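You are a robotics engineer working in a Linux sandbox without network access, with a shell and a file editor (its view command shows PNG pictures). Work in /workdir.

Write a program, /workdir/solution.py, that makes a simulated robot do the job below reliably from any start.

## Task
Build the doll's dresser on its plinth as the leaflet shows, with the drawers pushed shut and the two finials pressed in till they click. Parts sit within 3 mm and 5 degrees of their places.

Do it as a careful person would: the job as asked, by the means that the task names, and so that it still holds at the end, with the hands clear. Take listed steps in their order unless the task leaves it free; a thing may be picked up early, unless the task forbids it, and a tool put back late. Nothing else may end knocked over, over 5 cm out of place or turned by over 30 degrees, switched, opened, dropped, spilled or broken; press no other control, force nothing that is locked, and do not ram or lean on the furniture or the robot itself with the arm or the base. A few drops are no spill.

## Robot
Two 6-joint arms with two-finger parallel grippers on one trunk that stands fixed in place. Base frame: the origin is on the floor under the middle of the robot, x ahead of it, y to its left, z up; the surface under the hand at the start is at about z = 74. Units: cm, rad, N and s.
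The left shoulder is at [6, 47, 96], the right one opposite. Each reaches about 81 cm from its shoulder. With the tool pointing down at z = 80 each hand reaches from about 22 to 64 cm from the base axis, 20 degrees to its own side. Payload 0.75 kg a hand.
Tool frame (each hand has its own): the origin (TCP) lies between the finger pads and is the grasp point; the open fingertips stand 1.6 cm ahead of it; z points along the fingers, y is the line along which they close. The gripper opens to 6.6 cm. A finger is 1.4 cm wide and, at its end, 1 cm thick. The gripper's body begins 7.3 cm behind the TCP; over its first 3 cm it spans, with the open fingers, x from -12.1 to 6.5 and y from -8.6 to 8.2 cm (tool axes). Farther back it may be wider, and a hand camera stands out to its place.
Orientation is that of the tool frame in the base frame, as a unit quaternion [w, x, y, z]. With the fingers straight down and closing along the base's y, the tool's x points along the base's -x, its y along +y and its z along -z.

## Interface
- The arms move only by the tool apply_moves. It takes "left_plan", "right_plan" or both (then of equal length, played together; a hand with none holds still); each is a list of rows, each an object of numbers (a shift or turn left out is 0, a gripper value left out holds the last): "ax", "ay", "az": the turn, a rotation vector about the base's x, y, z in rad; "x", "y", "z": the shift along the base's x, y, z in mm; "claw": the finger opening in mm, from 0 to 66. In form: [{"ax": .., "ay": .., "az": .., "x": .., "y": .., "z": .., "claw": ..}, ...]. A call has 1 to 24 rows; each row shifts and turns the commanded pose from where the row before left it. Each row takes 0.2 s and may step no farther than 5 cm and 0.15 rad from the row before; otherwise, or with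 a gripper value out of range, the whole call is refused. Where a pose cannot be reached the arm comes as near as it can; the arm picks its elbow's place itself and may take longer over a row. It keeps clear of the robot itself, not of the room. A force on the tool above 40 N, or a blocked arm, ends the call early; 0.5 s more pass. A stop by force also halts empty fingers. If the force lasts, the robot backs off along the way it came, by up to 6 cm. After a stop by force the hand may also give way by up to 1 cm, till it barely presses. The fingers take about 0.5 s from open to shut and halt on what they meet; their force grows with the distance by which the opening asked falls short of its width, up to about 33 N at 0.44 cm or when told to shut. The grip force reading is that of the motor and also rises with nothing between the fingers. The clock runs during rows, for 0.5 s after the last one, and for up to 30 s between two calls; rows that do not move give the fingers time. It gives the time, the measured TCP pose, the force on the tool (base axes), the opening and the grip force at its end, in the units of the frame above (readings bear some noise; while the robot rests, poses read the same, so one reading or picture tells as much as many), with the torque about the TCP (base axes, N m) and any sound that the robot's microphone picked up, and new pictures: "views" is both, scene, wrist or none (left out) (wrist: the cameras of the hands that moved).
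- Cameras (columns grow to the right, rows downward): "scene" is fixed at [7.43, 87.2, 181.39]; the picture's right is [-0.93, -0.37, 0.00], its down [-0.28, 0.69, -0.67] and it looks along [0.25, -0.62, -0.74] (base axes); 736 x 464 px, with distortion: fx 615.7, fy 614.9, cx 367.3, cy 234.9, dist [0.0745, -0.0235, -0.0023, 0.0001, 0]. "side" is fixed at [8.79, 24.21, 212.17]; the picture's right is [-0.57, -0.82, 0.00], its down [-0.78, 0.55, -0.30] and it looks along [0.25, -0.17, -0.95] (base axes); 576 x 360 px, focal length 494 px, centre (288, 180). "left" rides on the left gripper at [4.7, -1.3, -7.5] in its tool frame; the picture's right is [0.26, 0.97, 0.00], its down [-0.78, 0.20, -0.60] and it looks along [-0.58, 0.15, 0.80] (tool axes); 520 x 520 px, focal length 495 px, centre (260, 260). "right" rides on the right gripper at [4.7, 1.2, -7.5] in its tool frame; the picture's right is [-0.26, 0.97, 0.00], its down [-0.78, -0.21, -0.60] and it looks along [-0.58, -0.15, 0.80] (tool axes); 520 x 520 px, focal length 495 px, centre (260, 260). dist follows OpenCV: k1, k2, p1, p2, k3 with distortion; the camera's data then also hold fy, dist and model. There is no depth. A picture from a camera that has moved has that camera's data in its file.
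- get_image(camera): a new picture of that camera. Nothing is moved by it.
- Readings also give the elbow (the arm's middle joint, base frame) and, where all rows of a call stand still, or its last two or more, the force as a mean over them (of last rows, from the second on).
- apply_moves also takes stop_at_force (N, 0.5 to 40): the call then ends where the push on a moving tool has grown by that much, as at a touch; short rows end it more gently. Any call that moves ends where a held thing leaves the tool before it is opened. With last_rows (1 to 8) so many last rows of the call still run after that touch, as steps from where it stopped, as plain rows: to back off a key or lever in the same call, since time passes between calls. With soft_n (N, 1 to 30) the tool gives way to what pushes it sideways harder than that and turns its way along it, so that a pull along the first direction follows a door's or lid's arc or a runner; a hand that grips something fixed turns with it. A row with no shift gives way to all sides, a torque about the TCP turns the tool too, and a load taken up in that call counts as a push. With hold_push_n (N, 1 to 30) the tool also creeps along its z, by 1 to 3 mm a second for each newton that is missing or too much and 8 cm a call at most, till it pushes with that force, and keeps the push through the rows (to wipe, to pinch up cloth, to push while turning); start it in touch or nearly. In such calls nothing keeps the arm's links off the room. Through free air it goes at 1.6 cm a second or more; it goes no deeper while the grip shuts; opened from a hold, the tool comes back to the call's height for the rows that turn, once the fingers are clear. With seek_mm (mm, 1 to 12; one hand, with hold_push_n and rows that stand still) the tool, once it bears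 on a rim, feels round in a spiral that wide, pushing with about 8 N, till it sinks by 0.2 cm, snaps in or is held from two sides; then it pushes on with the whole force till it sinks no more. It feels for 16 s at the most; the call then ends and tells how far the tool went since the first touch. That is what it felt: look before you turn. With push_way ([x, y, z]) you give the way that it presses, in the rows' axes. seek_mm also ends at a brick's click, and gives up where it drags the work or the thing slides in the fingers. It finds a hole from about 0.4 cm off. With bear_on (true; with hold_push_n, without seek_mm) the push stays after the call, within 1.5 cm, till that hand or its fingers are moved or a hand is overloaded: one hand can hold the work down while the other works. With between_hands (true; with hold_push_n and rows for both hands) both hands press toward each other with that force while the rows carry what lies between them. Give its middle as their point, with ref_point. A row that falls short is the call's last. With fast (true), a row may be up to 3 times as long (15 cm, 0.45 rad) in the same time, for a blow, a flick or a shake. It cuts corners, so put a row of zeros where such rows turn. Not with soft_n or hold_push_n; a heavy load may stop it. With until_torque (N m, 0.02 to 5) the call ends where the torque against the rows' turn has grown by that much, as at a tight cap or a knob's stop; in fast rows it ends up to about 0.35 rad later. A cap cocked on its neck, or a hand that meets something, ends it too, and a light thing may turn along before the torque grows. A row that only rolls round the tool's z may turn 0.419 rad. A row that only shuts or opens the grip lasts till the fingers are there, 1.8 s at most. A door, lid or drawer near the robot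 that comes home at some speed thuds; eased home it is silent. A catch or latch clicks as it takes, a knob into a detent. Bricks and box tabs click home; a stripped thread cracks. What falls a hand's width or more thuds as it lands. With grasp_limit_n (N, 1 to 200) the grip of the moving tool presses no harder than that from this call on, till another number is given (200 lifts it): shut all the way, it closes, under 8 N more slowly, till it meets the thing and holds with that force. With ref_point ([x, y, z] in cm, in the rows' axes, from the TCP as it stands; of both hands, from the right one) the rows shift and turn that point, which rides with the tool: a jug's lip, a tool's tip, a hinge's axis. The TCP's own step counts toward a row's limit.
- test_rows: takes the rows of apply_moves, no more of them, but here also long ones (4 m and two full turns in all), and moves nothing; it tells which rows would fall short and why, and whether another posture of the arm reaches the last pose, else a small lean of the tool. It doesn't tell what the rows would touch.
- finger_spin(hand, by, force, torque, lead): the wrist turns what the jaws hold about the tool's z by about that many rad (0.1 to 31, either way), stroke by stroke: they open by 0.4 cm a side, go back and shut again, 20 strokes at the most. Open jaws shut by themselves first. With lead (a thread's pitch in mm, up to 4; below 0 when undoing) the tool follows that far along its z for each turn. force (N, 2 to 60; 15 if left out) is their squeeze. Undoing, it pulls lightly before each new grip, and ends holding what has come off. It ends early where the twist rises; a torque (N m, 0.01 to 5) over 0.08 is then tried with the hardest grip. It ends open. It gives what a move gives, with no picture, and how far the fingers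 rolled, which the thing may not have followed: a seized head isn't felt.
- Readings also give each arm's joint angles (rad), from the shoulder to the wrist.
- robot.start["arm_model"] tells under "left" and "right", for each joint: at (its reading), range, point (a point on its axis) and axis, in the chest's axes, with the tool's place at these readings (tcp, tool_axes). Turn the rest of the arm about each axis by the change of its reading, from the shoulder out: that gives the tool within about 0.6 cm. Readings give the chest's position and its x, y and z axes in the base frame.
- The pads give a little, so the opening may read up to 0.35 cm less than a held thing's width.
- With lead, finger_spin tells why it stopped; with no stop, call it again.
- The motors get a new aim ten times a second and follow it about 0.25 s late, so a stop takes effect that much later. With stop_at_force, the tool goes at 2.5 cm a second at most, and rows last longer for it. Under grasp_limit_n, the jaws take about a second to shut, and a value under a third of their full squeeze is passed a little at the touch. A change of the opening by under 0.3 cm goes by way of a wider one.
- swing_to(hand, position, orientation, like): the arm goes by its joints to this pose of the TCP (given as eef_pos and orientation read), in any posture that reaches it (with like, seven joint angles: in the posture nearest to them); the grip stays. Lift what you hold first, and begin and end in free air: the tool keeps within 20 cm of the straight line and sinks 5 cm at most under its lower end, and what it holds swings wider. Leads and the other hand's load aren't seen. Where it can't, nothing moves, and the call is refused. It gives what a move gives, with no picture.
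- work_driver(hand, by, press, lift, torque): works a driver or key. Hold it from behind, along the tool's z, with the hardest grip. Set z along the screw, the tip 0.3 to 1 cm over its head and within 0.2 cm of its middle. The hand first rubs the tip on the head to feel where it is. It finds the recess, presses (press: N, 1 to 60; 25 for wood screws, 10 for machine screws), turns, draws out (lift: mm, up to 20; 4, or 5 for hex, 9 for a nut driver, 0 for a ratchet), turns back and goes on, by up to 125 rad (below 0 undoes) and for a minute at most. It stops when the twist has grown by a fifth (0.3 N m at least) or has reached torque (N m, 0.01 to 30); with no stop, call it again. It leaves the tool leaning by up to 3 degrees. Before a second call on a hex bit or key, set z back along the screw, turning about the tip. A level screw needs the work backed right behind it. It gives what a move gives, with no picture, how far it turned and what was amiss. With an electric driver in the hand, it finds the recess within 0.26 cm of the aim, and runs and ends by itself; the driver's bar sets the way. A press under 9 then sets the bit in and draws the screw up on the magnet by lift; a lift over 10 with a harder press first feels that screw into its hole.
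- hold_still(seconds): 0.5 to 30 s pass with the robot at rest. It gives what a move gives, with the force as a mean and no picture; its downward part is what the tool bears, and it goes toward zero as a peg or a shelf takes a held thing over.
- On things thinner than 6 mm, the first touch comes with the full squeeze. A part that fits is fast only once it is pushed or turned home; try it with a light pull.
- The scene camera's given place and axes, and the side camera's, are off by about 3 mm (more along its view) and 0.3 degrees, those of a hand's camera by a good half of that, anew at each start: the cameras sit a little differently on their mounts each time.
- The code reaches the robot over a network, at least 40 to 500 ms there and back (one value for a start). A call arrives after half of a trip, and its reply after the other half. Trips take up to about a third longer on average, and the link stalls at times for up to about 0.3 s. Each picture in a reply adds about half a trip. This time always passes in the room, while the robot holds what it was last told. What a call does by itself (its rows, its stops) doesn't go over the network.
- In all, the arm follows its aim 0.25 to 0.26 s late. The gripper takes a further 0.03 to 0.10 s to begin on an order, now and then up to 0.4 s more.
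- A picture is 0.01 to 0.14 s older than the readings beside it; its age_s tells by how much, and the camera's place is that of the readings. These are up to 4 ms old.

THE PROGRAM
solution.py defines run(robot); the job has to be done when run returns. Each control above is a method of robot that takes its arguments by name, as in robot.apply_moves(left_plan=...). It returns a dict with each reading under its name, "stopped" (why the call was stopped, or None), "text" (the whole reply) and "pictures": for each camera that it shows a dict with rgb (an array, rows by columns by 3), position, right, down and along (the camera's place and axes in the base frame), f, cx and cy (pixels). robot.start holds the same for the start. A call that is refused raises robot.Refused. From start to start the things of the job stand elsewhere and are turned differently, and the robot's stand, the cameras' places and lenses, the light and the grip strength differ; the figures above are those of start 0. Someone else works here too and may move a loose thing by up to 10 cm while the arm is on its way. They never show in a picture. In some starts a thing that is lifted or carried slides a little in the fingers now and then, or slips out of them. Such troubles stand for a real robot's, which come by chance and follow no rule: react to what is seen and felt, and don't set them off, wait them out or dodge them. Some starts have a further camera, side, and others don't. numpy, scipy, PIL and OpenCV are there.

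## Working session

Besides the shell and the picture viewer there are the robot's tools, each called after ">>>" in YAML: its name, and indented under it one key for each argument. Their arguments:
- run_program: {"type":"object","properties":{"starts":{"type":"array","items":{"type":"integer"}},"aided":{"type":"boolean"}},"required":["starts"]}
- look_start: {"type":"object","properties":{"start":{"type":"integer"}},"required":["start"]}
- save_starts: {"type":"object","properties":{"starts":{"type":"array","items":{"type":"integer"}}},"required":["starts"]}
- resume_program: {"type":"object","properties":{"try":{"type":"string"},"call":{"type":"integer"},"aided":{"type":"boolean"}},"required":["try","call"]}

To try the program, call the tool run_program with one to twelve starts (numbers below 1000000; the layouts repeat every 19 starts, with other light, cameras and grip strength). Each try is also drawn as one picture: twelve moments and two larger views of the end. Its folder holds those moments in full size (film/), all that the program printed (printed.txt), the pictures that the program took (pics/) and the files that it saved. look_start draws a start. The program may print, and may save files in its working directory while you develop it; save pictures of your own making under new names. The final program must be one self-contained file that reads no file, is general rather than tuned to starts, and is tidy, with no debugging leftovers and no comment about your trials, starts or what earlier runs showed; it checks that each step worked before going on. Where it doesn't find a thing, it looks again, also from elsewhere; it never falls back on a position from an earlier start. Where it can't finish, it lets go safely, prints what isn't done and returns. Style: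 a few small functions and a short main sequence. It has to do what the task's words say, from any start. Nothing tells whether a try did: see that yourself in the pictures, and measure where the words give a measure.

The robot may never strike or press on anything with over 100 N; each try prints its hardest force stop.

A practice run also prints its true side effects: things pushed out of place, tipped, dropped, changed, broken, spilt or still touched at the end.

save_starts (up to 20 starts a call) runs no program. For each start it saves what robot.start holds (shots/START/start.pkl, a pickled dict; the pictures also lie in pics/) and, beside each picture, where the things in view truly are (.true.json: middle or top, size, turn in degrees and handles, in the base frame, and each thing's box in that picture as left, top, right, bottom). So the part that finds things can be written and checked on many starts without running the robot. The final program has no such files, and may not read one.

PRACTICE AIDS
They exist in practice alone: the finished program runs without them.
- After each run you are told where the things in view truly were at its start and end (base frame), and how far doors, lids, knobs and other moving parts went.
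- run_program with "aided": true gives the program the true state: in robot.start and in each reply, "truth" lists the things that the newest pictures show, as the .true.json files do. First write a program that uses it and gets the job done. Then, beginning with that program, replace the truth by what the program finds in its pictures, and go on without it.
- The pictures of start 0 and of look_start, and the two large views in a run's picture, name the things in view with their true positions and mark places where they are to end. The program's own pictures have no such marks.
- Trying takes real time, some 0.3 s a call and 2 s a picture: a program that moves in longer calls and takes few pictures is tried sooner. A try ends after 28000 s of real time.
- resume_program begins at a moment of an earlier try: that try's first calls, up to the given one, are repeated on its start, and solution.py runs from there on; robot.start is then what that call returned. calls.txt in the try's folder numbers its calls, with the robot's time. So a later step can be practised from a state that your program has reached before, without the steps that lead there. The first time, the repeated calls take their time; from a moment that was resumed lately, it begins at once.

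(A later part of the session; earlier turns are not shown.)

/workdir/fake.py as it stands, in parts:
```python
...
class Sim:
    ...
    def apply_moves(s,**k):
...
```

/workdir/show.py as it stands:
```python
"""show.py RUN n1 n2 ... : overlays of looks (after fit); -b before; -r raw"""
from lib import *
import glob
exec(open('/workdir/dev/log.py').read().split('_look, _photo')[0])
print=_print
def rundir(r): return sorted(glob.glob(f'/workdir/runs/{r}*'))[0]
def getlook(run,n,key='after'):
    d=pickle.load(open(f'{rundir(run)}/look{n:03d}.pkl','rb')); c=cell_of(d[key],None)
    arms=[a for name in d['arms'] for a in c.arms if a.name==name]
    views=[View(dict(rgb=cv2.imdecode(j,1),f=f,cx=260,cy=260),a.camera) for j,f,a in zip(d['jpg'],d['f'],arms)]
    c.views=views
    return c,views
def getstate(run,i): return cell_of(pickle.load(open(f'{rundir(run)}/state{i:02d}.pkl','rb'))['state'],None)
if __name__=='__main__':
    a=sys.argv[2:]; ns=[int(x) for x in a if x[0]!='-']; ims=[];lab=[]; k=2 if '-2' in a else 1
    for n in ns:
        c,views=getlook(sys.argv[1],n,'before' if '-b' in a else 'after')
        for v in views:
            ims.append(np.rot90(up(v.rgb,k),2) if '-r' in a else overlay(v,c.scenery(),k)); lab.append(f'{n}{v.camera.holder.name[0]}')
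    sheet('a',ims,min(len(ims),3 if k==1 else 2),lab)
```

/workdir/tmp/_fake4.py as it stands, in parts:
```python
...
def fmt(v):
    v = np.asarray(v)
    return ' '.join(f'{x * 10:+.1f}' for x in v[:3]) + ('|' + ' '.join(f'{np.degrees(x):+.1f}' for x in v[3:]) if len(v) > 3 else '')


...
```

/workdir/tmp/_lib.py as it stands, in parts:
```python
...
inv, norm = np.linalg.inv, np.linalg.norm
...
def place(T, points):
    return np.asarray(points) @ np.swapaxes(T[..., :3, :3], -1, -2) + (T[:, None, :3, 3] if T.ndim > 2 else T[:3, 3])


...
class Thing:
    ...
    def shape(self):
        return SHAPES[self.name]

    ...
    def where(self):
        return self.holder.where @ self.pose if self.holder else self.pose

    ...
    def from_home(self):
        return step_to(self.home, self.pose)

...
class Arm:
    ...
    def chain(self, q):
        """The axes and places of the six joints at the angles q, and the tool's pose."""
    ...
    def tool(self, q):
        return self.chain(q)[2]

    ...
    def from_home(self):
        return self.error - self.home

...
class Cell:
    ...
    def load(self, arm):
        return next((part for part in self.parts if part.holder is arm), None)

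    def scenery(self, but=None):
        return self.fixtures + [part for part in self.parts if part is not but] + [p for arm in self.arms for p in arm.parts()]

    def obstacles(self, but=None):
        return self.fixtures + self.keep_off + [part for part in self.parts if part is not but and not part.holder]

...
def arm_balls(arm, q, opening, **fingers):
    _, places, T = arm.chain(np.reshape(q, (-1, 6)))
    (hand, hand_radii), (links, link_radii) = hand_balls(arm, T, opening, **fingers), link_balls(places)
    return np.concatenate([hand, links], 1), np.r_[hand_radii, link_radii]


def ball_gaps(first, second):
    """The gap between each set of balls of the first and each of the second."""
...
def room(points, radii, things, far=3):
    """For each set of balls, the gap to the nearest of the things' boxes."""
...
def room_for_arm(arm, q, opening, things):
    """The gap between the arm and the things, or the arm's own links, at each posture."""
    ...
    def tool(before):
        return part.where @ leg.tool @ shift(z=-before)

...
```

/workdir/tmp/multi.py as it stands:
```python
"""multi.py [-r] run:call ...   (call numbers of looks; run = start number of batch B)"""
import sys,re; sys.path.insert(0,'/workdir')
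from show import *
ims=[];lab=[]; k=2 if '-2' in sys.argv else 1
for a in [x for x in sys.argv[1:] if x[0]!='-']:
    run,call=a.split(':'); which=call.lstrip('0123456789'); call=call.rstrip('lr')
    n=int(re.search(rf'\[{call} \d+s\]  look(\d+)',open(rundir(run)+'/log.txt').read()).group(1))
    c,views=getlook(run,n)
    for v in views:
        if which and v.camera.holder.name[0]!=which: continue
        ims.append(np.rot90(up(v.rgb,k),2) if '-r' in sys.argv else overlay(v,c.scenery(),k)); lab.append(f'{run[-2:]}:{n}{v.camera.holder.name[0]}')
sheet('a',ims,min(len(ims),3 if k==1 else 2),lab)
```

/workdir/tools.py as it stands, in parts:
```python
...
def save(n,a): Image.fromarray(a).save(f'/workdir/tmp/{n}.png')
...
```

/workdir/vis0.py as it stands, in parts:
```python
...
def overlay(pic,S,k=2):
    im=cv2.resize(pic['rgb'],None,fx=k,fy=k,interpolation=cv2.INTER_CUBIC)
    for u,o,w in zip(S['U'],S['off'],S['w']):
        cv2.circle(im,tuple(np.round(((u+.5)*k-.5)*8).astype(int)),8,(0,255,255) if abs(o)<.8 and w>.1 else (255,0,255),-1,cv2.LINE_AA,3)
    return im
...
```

```bash
cd /workdir && cat > tmp/t41.py <<'EOF'
import sys; sys.path.insert(0,'/workdir')
from show import *
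np.set_printoptions(precision=3)
c,v=getlook('012_start34',37)
l,r=c.arms
print(l.angles,r.angles)
for q in (l.angles,np.array([0.345,0.72,1.362,1.109,1.018,1.304])):
    a,b=arm_balls(l,q,l.opening),arm_balls(r,r.angles,r.opening)
    D=norm(a[0][0][:,None]-b[0][0][None],axis=2)-a[1][:,None]-b[1]
    i,j=np.unravel_index(D.argmin(),D.shape); print('gap',D.min(),i,j,len(a[1]),a[0][0][i],b[0][0][j], 'room',room_for_arm(l,q[None],l.opening,c.obstacles()))
    print(l.chain(q)[1][[2,4]],l.tool(q)[:3,3], r.chain(r.angles)[1][[2,4]], r.where[:3,3])
c,v=getlook('012_start22',27)
l,r=c.arms; print(l.angles,l.reading,l.error,l.where[:3,3],l.where[:3,2],ball_gaps(arm_balls(l,l.angles,0),arm_balls(r,r.angles,6.6)))
EOF
python3 tmp/t41.py; ls runs/012_start34/film runs/012_start34/pics | head -30; grep -c . runs/012_start34/printed.txt
```

```text
[0.421 0.72  1.368 1.115 1.06  1.292] [0.638 0.988 0.834 1.163 1.111 0.094]
gap 4.299156033787492 12 11 29 [-7.25  -1.492 12.39 ] [-6.495 -5.582 17.253] room [1.669]
[[-25.313  24.431  38.131]
 [ -1.508  13.805  23.285]] [-3.606 -2.399 11.787] [[-25.113 -42.679  31.07 ]
 [ -1.794 -25.34   23.616]] [-6.121 -8.08  14.529]
gap 7.115919666461389 12 11 29 [-3.735  1.652 12.254] [-6.495 -5.582 17.253] room [1.542]
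[[-24.633  26.15   38.142]
 [  0.003  17.337  23.465]] [ 0.     1.17  11.725] [[-25.113 -42.679  31.07 ]
 [ -1.794 -25.34   23.616]] [-6.121 -8.08  14.529]
[ 0.943  0.667  1.814 -1.726  0.783 -2.342] [ 0.98   0.671  1.822 -1.85   0.808 -2.367] [-0.038 -0.004 -0.008  0.124 -0.025  0.025 -0.674 -0.028  0.533] [-6.889  1.111  5.831] [ 0.87  -0.013 -0.493] [[2.812]]
runs/012_start34/film:
00_0s.png
01_28s.png
02_75s.png
03_101s.png
04_147s.png
05_188s.png
06_272s.png
07_344s.png
08_486s.png
09_611s.png
10_832s.png
11_925s.png

runs/012_start34/pics:
000_left.json
000_left.png
000_right.json
000_right.png
000_scene.json
000_scene.png
000_side.json
000_side.png
001_scene.json
001_scene.png
005_left.json
005_left.png
009_right.json
009_right.png
012_left.json
1
```

View /workdir/runs/012_start34/film.png

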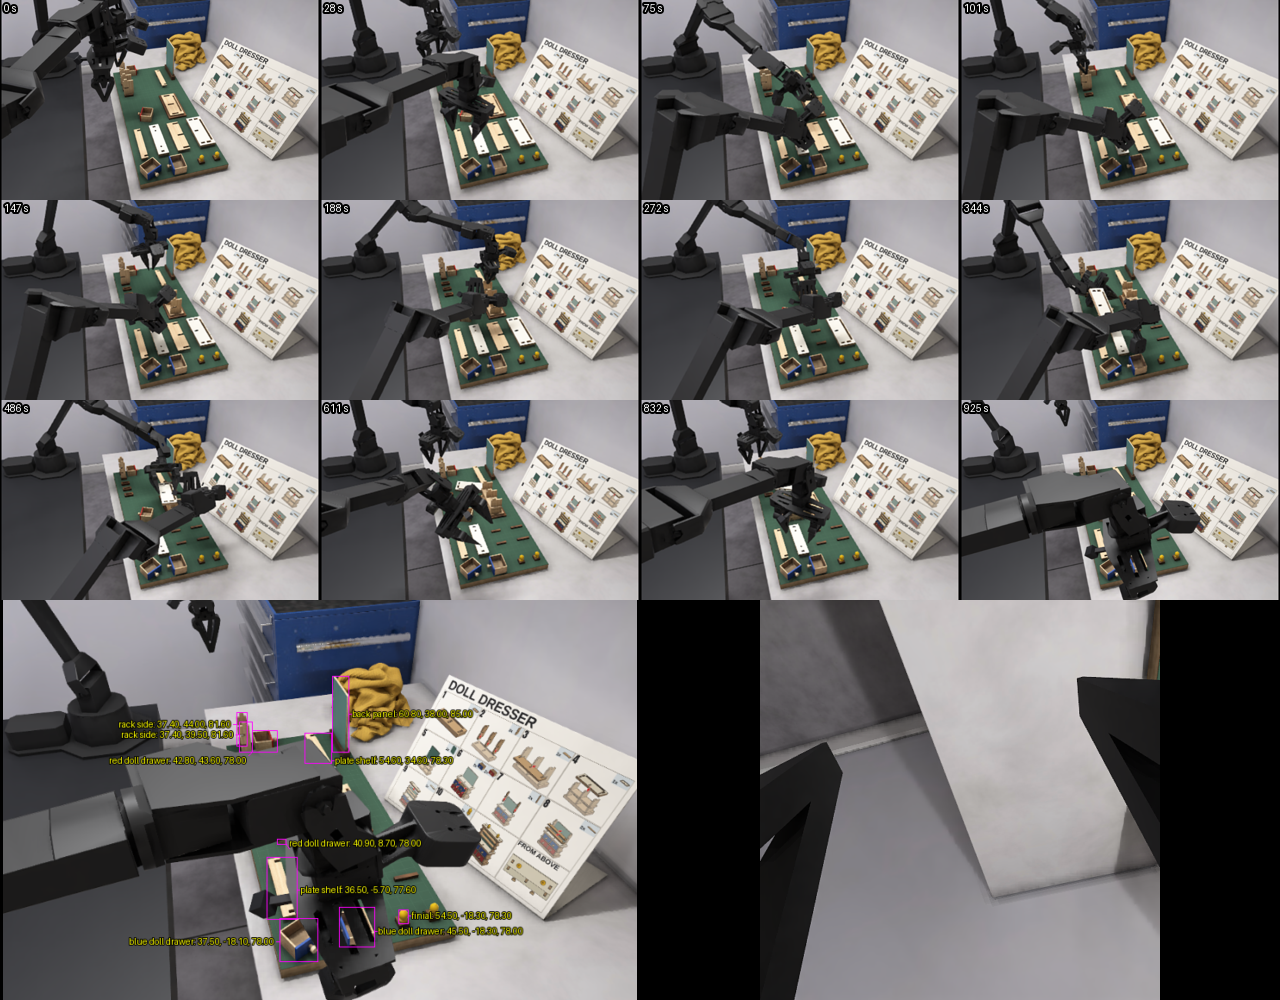

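```bash
cd /workdir && cat > solution.py <<'EOF'
def run(robot):
    print(robot.start['text'])
    r = robot.apply_moves(left_plan=[{'x': 0}] * 3)
    print(r['text'][:700])
EOF
```

```text
(no output)
```

>>> resume_program:
  try: "012_start34"
  call: 180
  aided: true

```text
start 34: the program ran to its end; ended at 402 s after 1 calls; force stops 0; side effects: dr top is still touched; picture: runs/015_start34/film.png
truly, at the start (base frame, cm): cupboard side middle [37.7, 25.0, 81.1], turned -90.0 degrees; cupboard side middle [37.7, 29.7, 81.1], turned -90.0 degrees; cupboard side middle [37.7, 34.4, 81.1], turned -90.0 degrees; drawer shelf middle [50.5, -5.7, 77.6], turned -90.0 degrees; dresser worktop middle [59.2, -5.7, 77.8], turned -90.0 degrees; back panel middle [60.8, 38.0, 85.0], turned -90.0 degrees; red doll drawer middle [41.4, 8.6, 78.0], turned -114.0 degrees; red doll drawer middle [42.8, 43.6, 78.0], turned 90.0 degrees; blue doll drawer middle [45.5, -18.3, 78.0], turned -90.0 degrees; blue doll drawer middle [37.5, -18.1, 78.0], turned 25.0 degrees; rack side middle [37.4, 39.5, 81.6], turned -90.0 degrees; rack side middle [37.4, 44.0, 81.6], turned -90.0 degrees; plate shelf middle [36.5, -5.7, 77.6], turned -90.0 degrees; plate shelf middle [54.9, 34.0, 77.6], turned -90.0 degrees; cornice middle [43.0, -5.7, 77.8], turned -90.0 degrees; finial middle [54.5, -18.3, 78.3], turned -90.0 degrees
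truly, at the end (base frame, cm): cupboard side middle [53.7, 6.3, 81.4], turned -90.0 degrees; cupboard side middle [53.7, 12.4, 81.4], turned -90.0 degrees; cupboard side middle [53.7, 18.7, 81.4], turned -90.0 degrees; drawer shelf middle [53.6, 12.4, 81.4], turned -90.0 degrees; dresser worktop middle [42.2, 10.1, 85.6], turned -98.0 degrees; back panel middle [60.8, 38.0, 85.0], turned -90.0 degrees; red doll drawer middle [41.4, 8.6, 78.0], turned -114.0 degrees; red doll drawer middle [42.8, 43.6, 78.0], turned 90.0 degrees; blue doll drawer middle [45.5, -18.3, 78.0], turned -90.0 degrees; blue doll drawer middle [37.5, -18.1, 78.0], turned 25.0 degrees; rack side middle [37.4, 39.5, 81.6], turned -90.0 degrees; rack side middle [37.4, 44.0, 81.6], turned -90.0 degrees; plate shelf middle [36.5, -5.7, 77.6], turned -90.0 degrees; plate shelf middle [54.9, 34.0, 77.6], turned -90.0 degrees; cornice middle [43.1, -5.7, 77.8], turned -90.0 degrees; finial middle [54.5, -18.3, 78.3], turned -90.0 degrees
t: 400.9
left_eef_pos: [42.41, 11.05, 86.73]
left_orientation: [-0.276, -0.623, 0.699, -0.218]
left_ft_force: [-8.7, 4.9, 1.7]
left_torque: [0.09, -0.07, 0.1]
left_opening: 5.73
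left_grip_force: 33.4
left_joint angles: [0.536, 0.532, 0.0, 1.644, 0.904, 0.904, 1.429]
left_elbow: [23.66, 36.56, 118.95]
right_eef_pos: [49.44, 4.37, 92.15]
right_orientation: [-0.053, -0.051, 0.847, 0.527]
right_ft_force: [-12.2, -8.9, 1.8]
right_torque: [0.02, 0.01, 0.14]
right_opening: 6.59
right_grip_force: 0.1
right_joint angles: [0.628, 0.969, 0.0, 0.841, 1.178, 1.049, 0.016]
right_elbow: [28.54, -30.74, 107.97]
left joints allow a turn about the tool's z of: [4.363, -1.571]
chest position: [-0.01, 0.01, 96.01]
chest axes: [[1.0, 0.0, 0.0], [0.0, 1.0, 0.0], [0.0, 0.0, 1.0]]
t: 402.3
left_eef_pos: [42.5, 11.0, 86.75]
left_orientation: [-0.277, -0.622, 0.699, -0.218]
left_ft_force: [-8.1, 4.0, 2.2]
left_mean force: [-8.66, 4.47, 2.04]
left_torque: [0.08, -0.08, 0.08]
left_opening: 5.73
left_grip_force: 33.0
left_joint angles: [0.536, 0.534, 0.0, 1.641, 0.904, 0.906, 1.428]
left_elbow: [23.61, 36.68, 118.86]
right_eef_pos: [49.44, 4.38, 92.15]
right_orientation: [-0.052, -0.051, 0.847, 0.527]
right_ft_force: [-10.4, -7.9, 2.9]
right_mean force: [-11.41, -8.57, 1.48]
right_torque: [0.02, 0.05, 0.11]
right_opening: 6.59
right_grip_force: 0.0
right_joint angles: [0.628, 0.97, 0.0, 0.84, 1.178, 1.049, 0.016]
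right_elbow: [28.54, -30.74, 107.97]
left joints allow a tur
```

>>> resume_program:
  try: "012_start22"
  call: 134
  aided: true

```text
start 22: the program ran to its end; ended at 290 s after 1 calls; force stops 0; side effects: dr shelf is still touched; picture: runs/016_start22/film.png
truly, at the start (base frame, cm): cupboard side middle [37.7, 25.0, 81.1], turned -90.0 degrees; cupboard side middle [37.7, 29.7, 81.1], turned -90.0 degrees; cupboard side middle [37.7, 34.4, 81.1], turned -90.0 degrees; drawer shelf middle [50.5, -5.7, 77.6], turned -90.0 degrees; dresser worktop middle [59.2, -5.7, 77.8], turned -90.0 degrees; back panel middle [60.8, 38.0, 85.0], turned -90.0 degrees; red doll drawer middle [38.2, 8.0, 78.0], turned -173.0 degrees; red doll drawer middle [47.5, 41.3, 78.0], turned -117.0 degrees; blue doll drawer middle [45.5, -18.3, 78.0], turned -90.0 degrees; blue doll drawer middle [36.5, -18.3, 78.0], turned -90.0 degrees; rack side middle [37.4, 39.5, 81.6], turned -90.0 degrees; rack side middle [37.4, 44.0, 81.6], turned -90.0 degrees; plate shelf middle [36.5, -5.7, 77.6], turned -90.0 degrees; plate shelf middle [54.9, 34.0, 77.6], turned -90.0 degrees; cornice middle [43.0, -5.7, 77.8], turned -90.0 degrees; finial middle [54.5, -18.3, 78.3], turned -90.0 degrees
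truly, at the end (base frame, cm): cupboard side middle [54.2, 6.2, 81.8], turned -90.0 degrees; cupboard side middle [54.2, 12.5, 81.8], turned -90.0 degrees; cupboard side middle [54.3, 18.8, 81.8], turned -90.0 degrees; drawer shelf middle [52.2, 12.4, 82.1], turned -88.0 degrees; dresser worktop middle [59.2, -5.7, 77.8], turned -90.0 degrees; back panel middle [60.8, 38.0, 85.0], turned -90.0 degrees; red doll drawer middle [38.2, 8.0, 78.0], turned -173.0 degrees; red doll drawer middle [47.5, 41.2, 78.0], turned -117.0 degrees; blue doll drawer middle [45.5, -18.3, 78.0], turned -90.0 degrees; blue doll drawer middle [36.5, -18.3, 78.0], turned -90.0 degrees; rack side middle [37.4, 39.5, 81.6], turned -90.0 degrees; rack side middle [37.4, 44.0, 81.6], turned -90.0 degrees; plate shelf middle [36.5, -5.7, 77.6], turned -90.0 degrees; plate shelf middle [54.9, 34.0, 77.6], turned -90.0 degrees; cornice middle [43.1, -5.7, 77.8], turned -90.0 degrees; finial middle [54.5, -18.3, 78.3], turned -90.0 degrees
t: 288.6
left_eef_pos: [48.16, 11.06, 83.12]
left_orientation: [0.377, -0.543, 0.65, -0.375]
left_ft_force: [-4.1, 5.7, 3.4]
left_torque: [-0.05, -0.06, 0.16]
left_opening: 0.0
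left_grip_force: 26.3
left_joint angles: [0.956, 0.686, 0.0, 1.792, -1.841, 0.796, -2.382]
left_elbow: [19.44, 27.77, 115.78]
left hand out of reach, approached as far as the arm can: row 4 (row 4: the arm would meet the other arm; short by 0.3 cm and 0.0 rad)
right_eef_pos: [39.82, 3.57, 86.54]
right_orientation: [0.267, -0.456, 0.845, 0.084]
right_ft_force: [0.6, -0.2, 1.7]
right_torque: [-0.06, 0.1, -0.03]
right_opening: 6.59
right_grip_force: 0.1
right_joint angles: [1.019, 0.661, 0.0, 1.344, -0.213, 0.592, 0.175]
right_elbow: [18.31, -27.59, 116.34]
left joints allow a turn about the tool's z of: [0.524, 0.0]
chest position: [-0.0, -0.02, 96.01]
chest axes: [[1.0, 0.0, 0.0], [0.0, 1.0, 0.0], [0.0, 0.0, 1.0]]
t: 289.9
left_eef_pos: [48.17, 11.05, 83.12]
left_orientation: [0.377, -0.543, 0.65, -0.375]
left_ft_force: [-5.1, 5.0, 3.6]
left_mean force: [-4.84, 5.19, 3.65]
left_torque: [-0.07, -0.07, 0.13]
left_opening: 0.0
left_grip_force: 25.9
left_joint angles: [0.956, 0.686, 0.0, 1.792, -1.841, 0.796, -2.382]
left_elbow: [19.34, 27.95, 115.42]
right_eef_pos: [39.82, 3.57, 86.53]
right_orientation: [0.267, -0.456, 0.845, 0.083]
right_ft_force: [0.7, 0.6, 2.1]
right_mean force: [-0.18, 0.08, 1.5]
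right_torque: [-0.02, 0.04, 0.0]
right_opening: 6.59
right_grip_force: 0.0
right_joint angles: [1.019, 0.661, 0.0, 1.344, -0.213, 0.592, 0.175]
right_elbow: [18.31, -27.59, 116.34]
left joints allow a turn
```

```bash
cd /workdir && cat > tmp/t41.py <<'EOF'
import sys; sys.path.insert(0,'/workdir')
from show import *
np.set_printoptions(precision=3)
c,v=getlook('012_start22',27)
l,r=c.arms
q=np.array([0.956, 0.686, 1.792, -1.841, 0.796, -2.382])
T=l.tool(q+l.error[:6]); print(T, place(T,[(a,b,1.6) for a in(-.6,.6) for b in (-.85,.85)]))
print('gap true',ball_gaps(arm_balls(l,q+l.error[:6],0),arm_balls(r,r.angles,6.6)))
e=[a.error for a in c.arms]
for a in c.arms: a.error=0*a.error
a,b=arm_balls(l,q,0),arm_balls(r,r.reading,6.6)
D=norm(a[0][0][:,None]-b[0][0][None],axis=2)-a[1][:,None]-b[1]
i,j=np.unravel_index(D.argmin(),D.shape); print('gap read',D.min(),i,j,len(a[1]),a[0][0][i],b[0][0][j])
c,v=getlook('012_start34',37)
l,r=c.arms
for a in c.arms: a.error=0*a.error
for q in ([0.536, 0.532, 1.644, 0.904, 0.904, 1.429],[.62,.51,1.66,.8,.82,1.8],[.745,.48,1.65,.85,.7,2.15]):
    a,b=arm_balls(l,np.array(q),5.7),arm_balls(r,r.reading,6.6)
    D=norm(a[0][0][:,None]-b[0][0][None],axis=2)-a[1][:,None]-b[1]
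    i,j=np.unravel_index(D.argmin(),D.shape); print('gap read',D.min(),i,j,len(a[1]),a[0][0][i],b[0][0][j])
M=pickle.load(open(rundir('012_start34')+'/moves.pkl','rb'))
for i in range(120,128):
    m=M[i]
    if m[0]=='move': print(i,m[1],m[9],len(m[3]),'start',m[2],'order',m[4],'reading',m[5])
print(M[127][3][12:17]-M[127][6][:6])
EOF
python3 tmp/t41.py; python3 tmp/multi.py 012_start22:126 012_start22:132
```

```text
[[ 0.003 -0.496  0.868 -5.716]
 [-1.    -0.007 -0.001  1.431]
 [ 0.007 -0.868 -0.496  5.689]
 [ 0.     0.     0.     1.   ]] [[-3.906  2.035  5.629]
 [-4.749  2.023  4.153]
 [-3.903  0.835  5.638]
 [-4.746  0.823  4.162]]
gap true [[3.509]]
gap read 1.1357334736192595 8 13 29 [-20.224   0.404  13.005] [-19.316  -6.604  12.013]
gap read 4.908616889684659 10 11 29 [-10.024  -0.186  20.368] [-5.499 -5.608 18.92 ]
gap read 3.9590266727221506 10 11 29 [-10.813  -2.396  19.708] [-5.499 -5.608 18.92 ]
gap read 3.4123287681655503 0 11 29 [-10.505  -0.804  17.357] [-5.499 -5.608 18.92 ]
121 left take 8 start [0.708 0.416 1.655 0.781 0.802 2.244] order [0.736 0.436 1.649 0.84  0.726 2.163] reading [0.731 0.445 1.663 0.84  0.726 2.161]
122 left take 7 start [0.734 0.457 1.654 0.822 0.751 2.215] order [0.734 0.436 1.651 0.837 0.727 2.163] reading [0.728 0.441 1.67  0.836 0.726 2.159]
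123 left take 7 start [0.731 0.453 1.661 0.818 0.751 2.213] order [0.751 0.473 1.632 0.85  0.704 2.158] reading [0.745 0.48  1.648 0.848 0.705 2.155]
124 right hand_over 5 start [0.611 0.828 1.214 0.982 1.308 1.586] order [0.586 0.774 1.203 0.987 1.296 1.522] reading [0.591 0.815 1.214 0.981 1.298 1.524]
125 right hand_over 5 start [0.597 0.821 1.205 0.969 1.335 1.595] order [0.555 0.76  1.184 0.966 1.346 1.536] reading [0.56  0.8   1.196 0.963 1.345 1.534]
126 right travel 26 start [0.567 0.805 1.186 0.951 1.382 1.605] order [0.635 0.963 0.812 1.174 1.05  0.031] reading [0.628 0.97  0.841 1.18  1.051 0.017]
127 left travel 28 start [0.748 0.491 1.639 0.833 0.728 2.208] order [0.336 0.699 1.356 1.132 0.995 1.256] reading [0.423 0.711 1.38  1.129 1.024 1.229]
[[0.599 0.53  1.668 0.812 0.887 1.497]
 [0.573 0.532 1.656 0.851 0.896 1.467]
 [0.539 0.534 1.64  0.9   0.906 1.428]
 [0.501 0.537 1.622 0.957 0.918 1.384]
 [0.462 0.539 1.604 1.014 0.93  1.341]]
```

View /workdir/tmp/a.png

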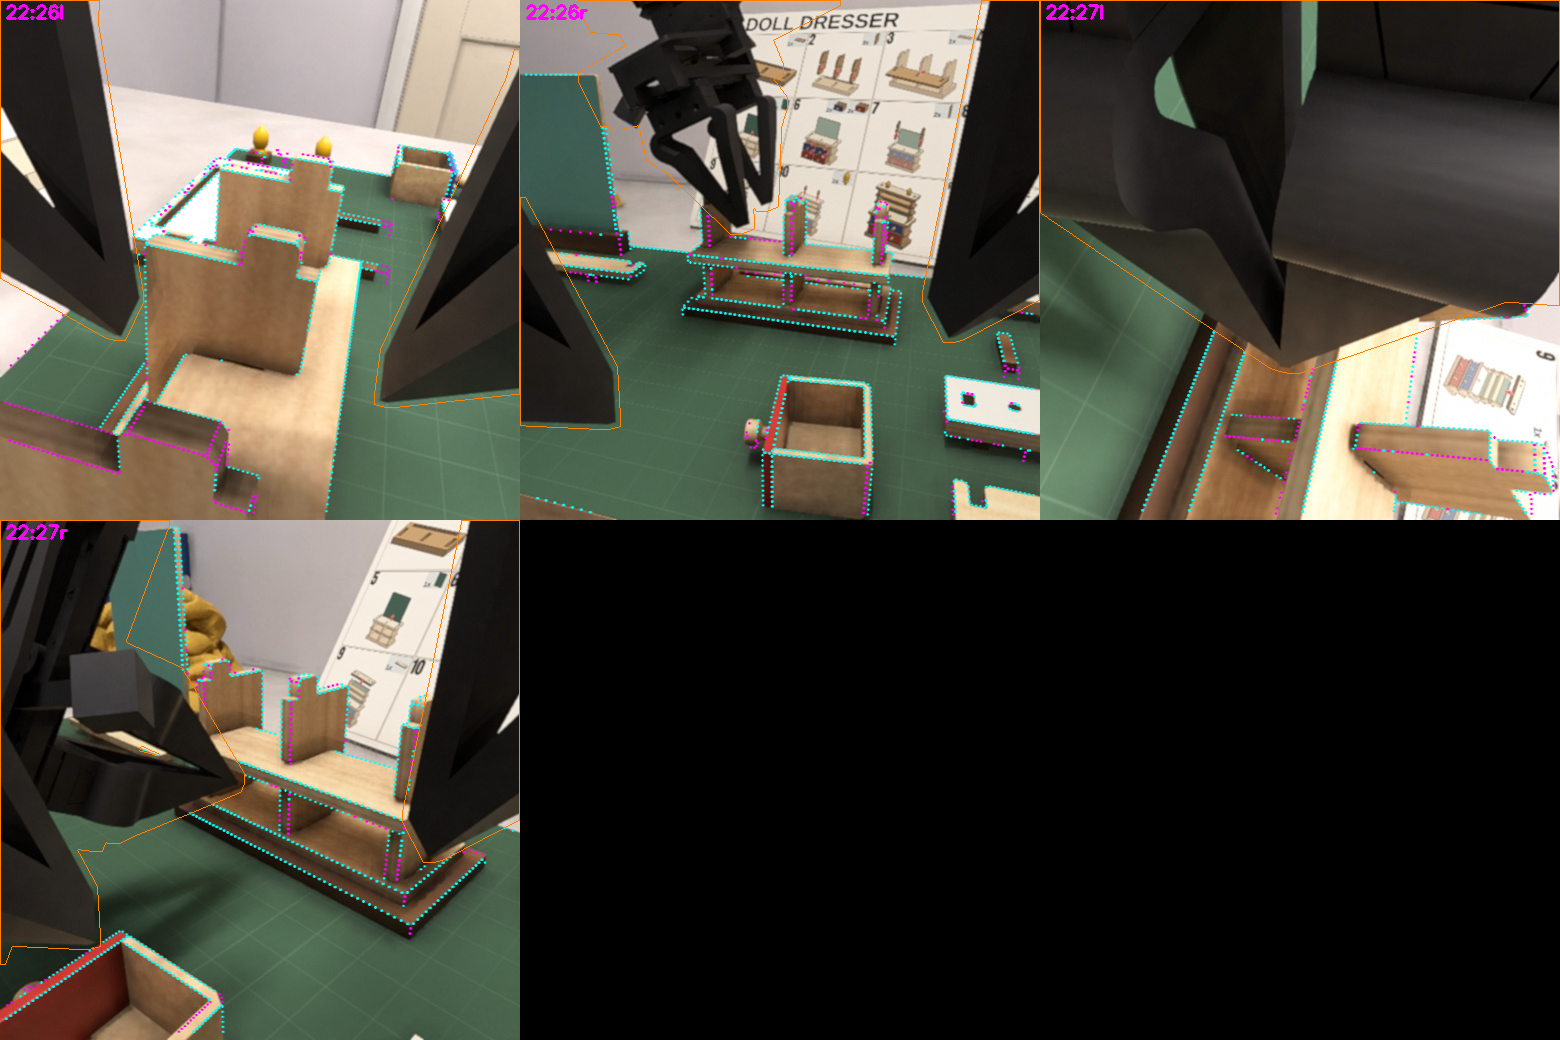

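```bash
cd /workdir && python3 - <<'EOF'
from show import *
from PIL import Image
im=np.array(Image.open('runs/012_start34/film/08_486s.png').convert('RGB')); print(im.shape)
c,v=getlook('012_start34',37)
h=im.shape[0]
big=cv2.resize(im,None,fx=1040/h,fy=1040/h,interpolation=cv2.INTER_CUBIC)
big=big[:, big.shape[1]//2-600: big.shape[1]//2+400]
side=np.vstack([overlay(x,c.scenery(),1) for x in v])
Image.fromarray(np.hstack([big[:1040],side])).save('tmp/a.png')
l=c.arms[0]
P,R=arm_balls(l,l.angles,5.8)
for t in c.obstacles():
    g=room(P[0][:,None],R[:,None],[t],6)
    if g.min()<5: print(t.name,t.where[:3,3],g.min().round(2),g.argmin(),P[0][g.argmin()])
EOF
```

```text
(400, 640, 3)
drawer shelf [-0.35  0.    4.92] 3.48 5 [-1.98 11.93 10.93]
cupboard side [-0.35 -6.18  4.89] 2.19 15 [-0.6  -3.74 11.39]
cupboard side [-0.35  0.02  4.9 ] 2.28 17 [ 1.09 -0.33 13.4 ]
cupboard side [-0.35  6.2   4.9 ] 1.67 5 [-1.98 11.93 10.93]
```

View /workdir/tmp/a.png

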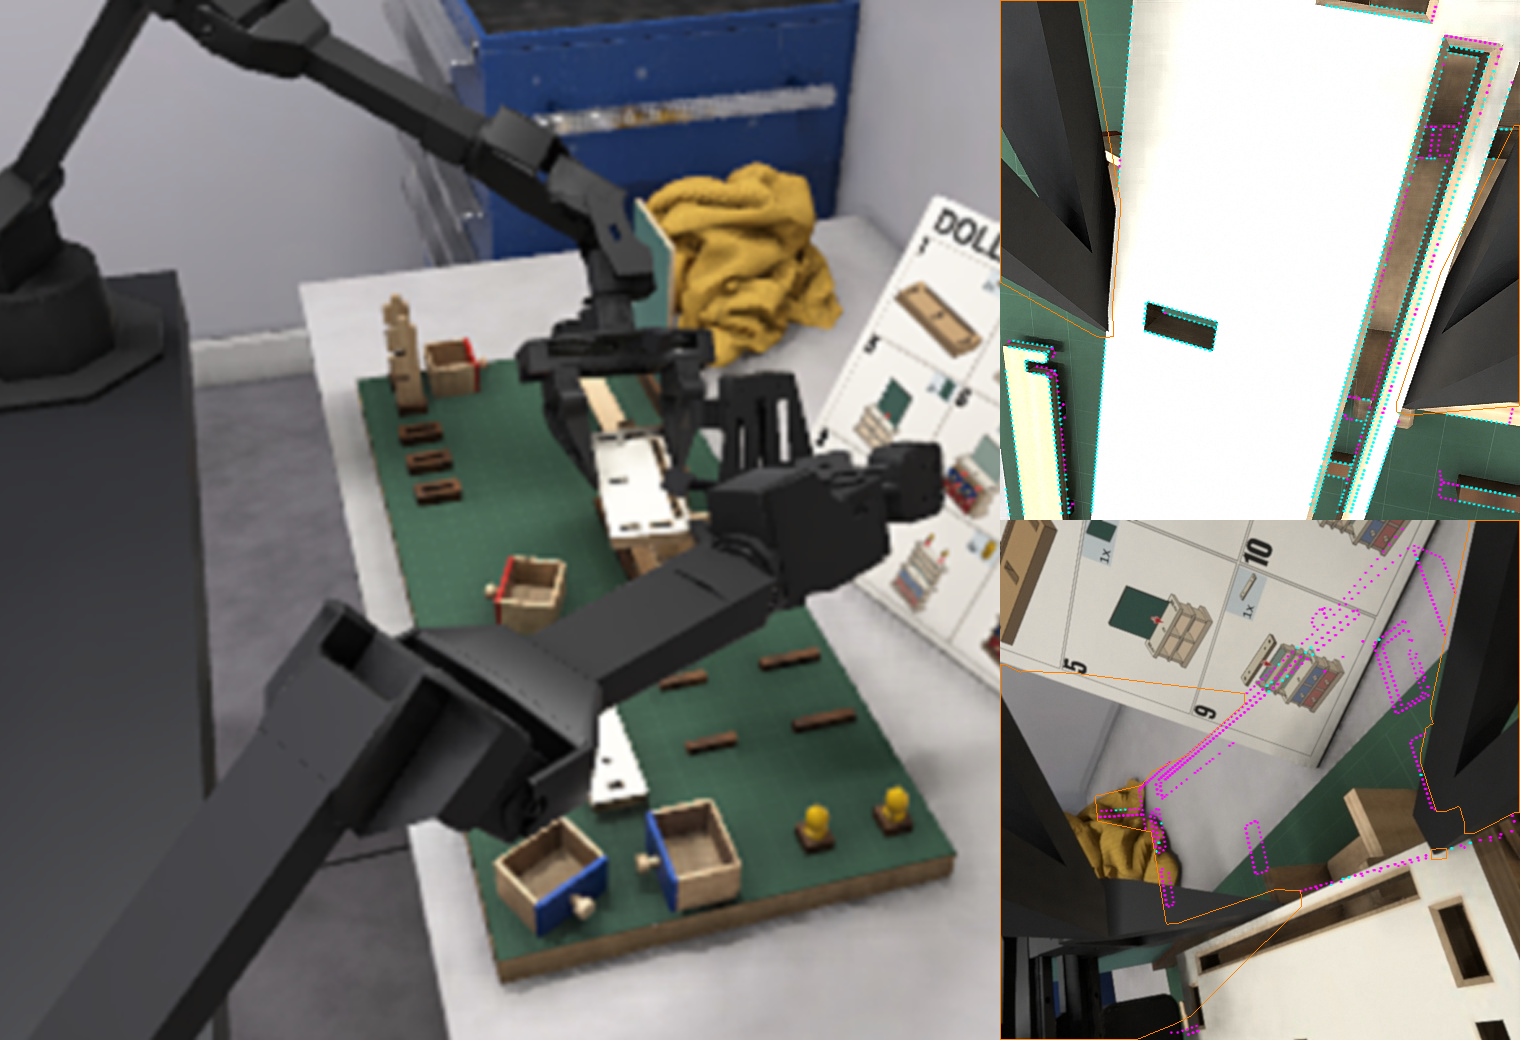

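```bash
cd /workdir && grep -E "look[0-9]|MISHAP|take|STEP" runs/012_start35/log.txt | sed -E 's/ +/ /g; s/cupboard side/cs/g; s/drawer shelf/ds/g' | cut -c1-150 | head -48; python3 - <<'EOF'
from show import *
for s in (19,20,21,22,23,24,25,26,28,34,35,37):
    c=getstate(f'012_start{s}',1)
    print(s,*[fmt(a.camera.from_home()) for a in c.arms], *[np.round(a.error,2) for a in c.arms])
EOF
```

```text
[1 0s] === STEP 0 cs
[4 5s] look1 l +0.4 +5.0 +0.4|+0.1 -0.1 -2.4 all 774/859
[7 19s] look2 r -2.0 +6.8 -0.3|+4.1 +1.9 -1.1 all 985/1059
[9 25s] look3 l -1.3 +0.7 +1.1|+0.1 +0.0 -0.0 all 921/1005
[9 25s] take cs at [-16.38 17.2 4.6 ] left w0.6 at [-1.4 0. 2.6] z[ 0.81 0. -0.59] cam[-0.6 0. -0.8]
[12 35s] look4 l -0.0 -2.1 -2.6|-0.1 +0.1 -0.5 all 427/461
[21 56s] look5 l +1.3 +1.6 -2.8|+0.2 -0.1 +0.3 r +1.6 -0.9 -0.6|-0.4 -0.1 -0.1 all 975/1075
[28 70s] look6 l -0.0 +1.1 +0.4|+0.1 +0.0 -0.0 r -0.8 -0.0 -1.1|-0.1 +0.1 +0.1 all 982/1057
[31 73s] look7 l -0.8 -0.6 +0.1|-0.1 +0.0 -0.2 r -0.1 +0.1 -0.2|-0.0 +0.0 +0.0 all 1006/1100
[37 83s] look8 l +0.1 +0.4 +0.2|-0.0 +0.0 -0.1 r -0.3 +0.1 -0.4|-0.0 +0.0 +0.0 all 932/1012
[40 85s] look9 l -0.7 -0.5 +0.2|-0.1 +0.1 -0.1 r -0.0 +0.1 -0.1|-0.0 +0.0 +0.0 all 962/1068
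[43 95s] MISHAP in fit_in the left arm cannot go straight there
[46 97s] look10 l -0.0 -0.1 +0.2|-0.0 -0.0 -0.1 r -0.2 +0.0 -0.2|-0.0 +0.0 +0.0 all 974/1067
[50 118s] look11 l +4.1 +0.9 +4.3|-0.1 -0.5 +0.6 all 590/645
[50 118s] take cs at [-8.2 -7.6 9.84] right w0.6 at [-1.4 0. -2. ] z[0.41 0. 0.91] cam[-0.9 0. 0.4]
[54 125s] look12 l +0.4 -0.7 +0.3|-0.1 +0.0 -0.2 r +4.0 +0.2 +5.5|+0.5 -0.6 -0.6 all 1297/1384
[66 159s] look13 r -0.1 +0.1 +0.2|-0.0 +0.1 -0.0 all 88/103
[66 159s] take cs at [-15.5 -3.88 8.39] left w0.6 at [-1.4 0. 2.6] z[ 0.81 0. -0.59] cam[0.6 0. 0.8]
[69 165s] look14 l -6.3 +1.1 -1.6|+0.3 +1.3 -0.1 r +0.7 -0.7 +0.0|+0.0 +0.3 -0.1 all 624/676
[81 193s] look15 l +2.6 -2.7 +2.0|+0.2 -0.4 -0.6 r +1.5 -0.3 -0.2|-0.0 -0.2 +0.0 all 1410/1581
[85 198s] look16 l +0.4 +0.8 +0.1|-0.2 +0.2 -0.0 r -0.0 -0.2 -0.1|+0.1 -0.1 +0.0 all 1529/1640
[88 201s] look17 l -0.0 +0.2 +0.2|-0.0 +0.0 -0.0 r +0.2 -0.1 -0.1|+0.0 -0.0 +0.0 all 1598/1706
[92 206s] look18 l -0.2 +0.2 +0.1|-0.0 +0.1 +0.0 r +0.1 -0.1 -0.1|+0.0 +0.0 -0.0 all 1636/1741
[95 208s] look19 l +0.0 -0.1 +0.1|-0.0 -0.0 -0.0 r +0.1 -0.1 -0.1|-0.0 -0.0 +0.0 all 1582/1687
[103 222s] look20 l +0.2 -0.1 +0.1|-0.1 +0.0 -0.0 r +0.2 -0.2 -0.4|-0.0 +0.0 -0.0 all 1574/1690
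[106 225s] look21 l -0.0 +0.0 -0.2|-0.0 +0.0 +0.0 r +0.1 -0.0 -0.2|+0.0 +0.0 -0.0 all 1583/1685
[111 231s] look22 l +0.1 +0.4 +0.1|+0.1 +0.0 +0.0 r +0.2 -0.1 -0.2|-0.0 +0.0 -0.0 all 1715/1828
[111 231s] === STEP 1 cs
[111 231s] take cs at [-16.34 12.51 4.6 ] left w0.6 at [0. 0. 2.6] z[ 0.67 0. -0.74] cam[0.7 0. 0.7]
[113 238s] look23 l +1.8 +0.9 +1.9|+0.2 -0.2 +0.1 all 303/346
[123 263s] look24 l -0.0 -2.4 -1.5|-0.2 +0.3 +0.0 r -4.1 -0.1 +1.3|-0.3 -0.1 +0.3 all 1071/1218
[130 277s] look25 l +0.1 +0.2 -0.1|-0.0 +0.1 +0.0 r -0.8 +0.2 +0.8|-0.0 -0.1 +0.1 all 995/1188
[130 277s] MISHAP in fit_in the cs is not to be seen in the left hand
[133 283s] look26 l +0.0 -0.4 +0.0|-0.0 -0.0 +0.0 r -0.3 +0.0 +0.4|-0.0 -0.1 +0.0 all 998/1153
[137 290s] look27 l +0.2 +0.3 +0.3|-0.0 -0.0 +0.1 r +1.1 -0.2 -0.7|-0.0 +0.1 -0.3 all 1051/1217
[144 304s] look28 l -0.5 -0.1 -0.3|+0.1 +0.0 -0.1 r +1.3 +0.7 +1.1|+0.1 -0.2 -0.1 all 986/1190
[147 309s] look29 l +0.2 +0.2 +0.3|+0.0 -0.0 +0.1 r +0.6 +0.3 -0.1|+0.0 -0.0 -0.0 all 988/1187
[153 321s] look30 l +0.1 -0.0 -0.4|+0.0 -0.0 -0.1 r +0.5 +0.2 +0.0|+0.0 -0.0 -0.0 all 1011/1211
[156 327s] look31 l -0.2 -0.5 +0.4|-0.1 -0.1 -0.0 r +0.4 +0.0 -0.1|-0.0 +0.0 -0.0 all 835/1200 MISSED cs 13/106
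[163 338s] look32 l -0.2 +0.1 -0.4|+0.1 +0.0 -0.1 r +0.3 +0.0 -0.3|-0.0 +0.0 +0.0 all 1102/1250
[166 340s] look33 l +0.1 +0.1 +0.0|-0.0 -0.0 -0.0 r +0.2 +0.1 -0.1|+0.0 +0.0 +0.0 all 1080/1253
[171 347s] look34 l +0.2 +0.1 +0.3|-0.1 +0.0 +0.0 r +0.3 +0.0 -0.2|-0.0 +0.0 -0.0 all 1180/1313
[171 347s] === STEP 2 cs
[171 347s] take cs at [-16.35 21.9 4.6 ] left w0.6 at [0. 0. 2.6] z[ 0.31 0. -0.95] cam[1. 0. 0.3]
[173 352s] look35 l +1.9 +1.6 -0.1|+0.5 -0.1 -0.1 all 272/338
[181 369s] look36 l +0.0 -2.4 -1.9|-0.0 +0.2 +0.1 r -1.6 -1.3 -0.9|-0.2 +0.2 +0.2 all 1009/1168
[187 381s] look37 l -0.1 -0.0 -0.1|+0.1 +0.1 +0.0 r +0.1 +0.4 +0.7|+0.0 -0.1 +0.0 all 943/1106
[190 386s] look38 l +0.0 +0.0 +0.5|-0.0 -0.1 -0.0 r +0.1 +0.0 -0.1|-0.0 +0.0 -0.0 all 963/1120
19 -1.2 +1.4 -0.4|+0.0 -0.0 -0.1 +0.4 -2.4 +1.1|+0.1 +0.0 +0.0 [-0.02 -0.   -0.    0.07  0.02 -0.05  0.45  0.47 -0.08] [-0.    0.    0.01  0.01 -0.03 -0.   -0.51 -0.16 -0.42]
20 -0.1 +0.2 +0.9|-0.0 +0.0 +0.0 -0.3 -2.0 +0.3|+0.0 +0.0 +0.1 [-0.01 -0.    0.    0.01  0.02 -0.03  0.47  0.19  0.14] [ 0.01  0.01 -0.   -0.03 -0.02 -0.    0.2   0.31  0.05]
21 +0.8 +1.0 -0.9|+0.0 +0.0 -0.1 +1.3 -0.9 +1.6|+0.1 +0.0 -0.0 [ 0.01  0.01 -0.   -0.04 -0.03  0.02 -0.61 -0.2  -0.17] [-0.01  0.01 -0.    0.01  0.02  0.01  0.18  0.08 -0.3 ]
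22 +1.4 -1.4 -2.6|+0.0 +0.0 +0.0 -2.5 -0.4 +2.5|+0.0 -0.0 -0.1 [-0.04  0.   -0.01  0.12 -0.02  0.03 -0.62  0.07  0.66] [-0.01  0.    0.    0.    0.04 -0.05  0.54 -0.37  0.36]
23 -0.8 +0.5 +1.7|+0.0 +0.0 -0.0 +0.7 +1.2 -0.6|-0.0 -0.0 -0.0 [ 0.01 -0.    0.   -0.01 -0.03 -0.01 -0.74  0.66 -0.21] [ 0.    0.   -0.01 -0.02 -0.    0.03 -0.76  0.45 -0.7 ]
24 -1.9 +1.5 +1.6|+0.0 -0.0 -0.1 +2.0 +1.8 -2.8|-0.0 +0.0 +0.0 [-0.    0.01 -0.01  0.    0.05 -0.02  0.94 -0.37 -0.11] [ 0.    0.   -0.01 -0.02  0.03  0.    0.17 -0.16 -0.17]
25 +0.2 +1.9 -0.5|-0.0 +0.0 -0.0 -1.2 +0.4 -0.0|+0.0 -0.0 +0.0 [-0.02 -0.   -0.    0.04 -0.02 -0.01 -0.76  0.1  -0.55] [-0.    0.01 -0.    0.02  0.03 -0.07  0.29 -0.11 -0.24]
26 -2.1 +0.6 +1.0|-0.0 -0.0 -0.0 +0.7 +1.2 +2.1|-0.1 +0.0 +0.1 [ 0.    0.01 -0.01 -0.02  0.02 -0.02  0.07  0.08 -0.44] [-0.   -0.   -0.01  0.01  0.01 -0.03  0.51 -0.1  -0.51]
28 +0.9 -0.0 +0.2|-0.0 +0.0 +0.0 -3.2 +0.1 +4.1|+0.0 -0.0 -0.0 [-0.01 -0.    0.    0.03  0.05 -0.07  0.88  0.73  0.45] [ 0.    0.    0.01 -0.01  0.    0.06  0.29  0.6   0.27]
34 -1.4 +0.4 +3.0|+0.1 +0.0 -0.2 -1.3 +1.8 +1.1|-0.0 +0.0 +0.0 [ 0.01  0.01 -0.01 -0.03  0.03  0.07  0.71 -0.12 -0.54] [-0.01  0.02 -0.   -0.01  0.03  0.07  0.47  0.12 -0.43]
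35 -0.4 -0.1 +1.1|+0.0 +0.0 +0.0 +0.4 -0.1 +1.6|+0.0 +0.0 -0.1 [-0.   -0.01  0.   -0.01  0.   -0.05  0.16  0.52 -0.11] [-0.03 -0.   -0.01  0.08 -0.   -0.03  0.31 -0.1  -0.26]
37 -2.8 +1.1 +3.0|+0.0 -0.0 -0.1 +1.5 -0.1 -0.7|+0.0 +0.0 -0.0 [ 0.01  0.01 -0.   -0.05  0.03  0.08  0.53 -0.73  0.1 ] [-0.    0.   -0.   -0.03  0.03 -0.04  0.23 -0.23 -0.09]
```

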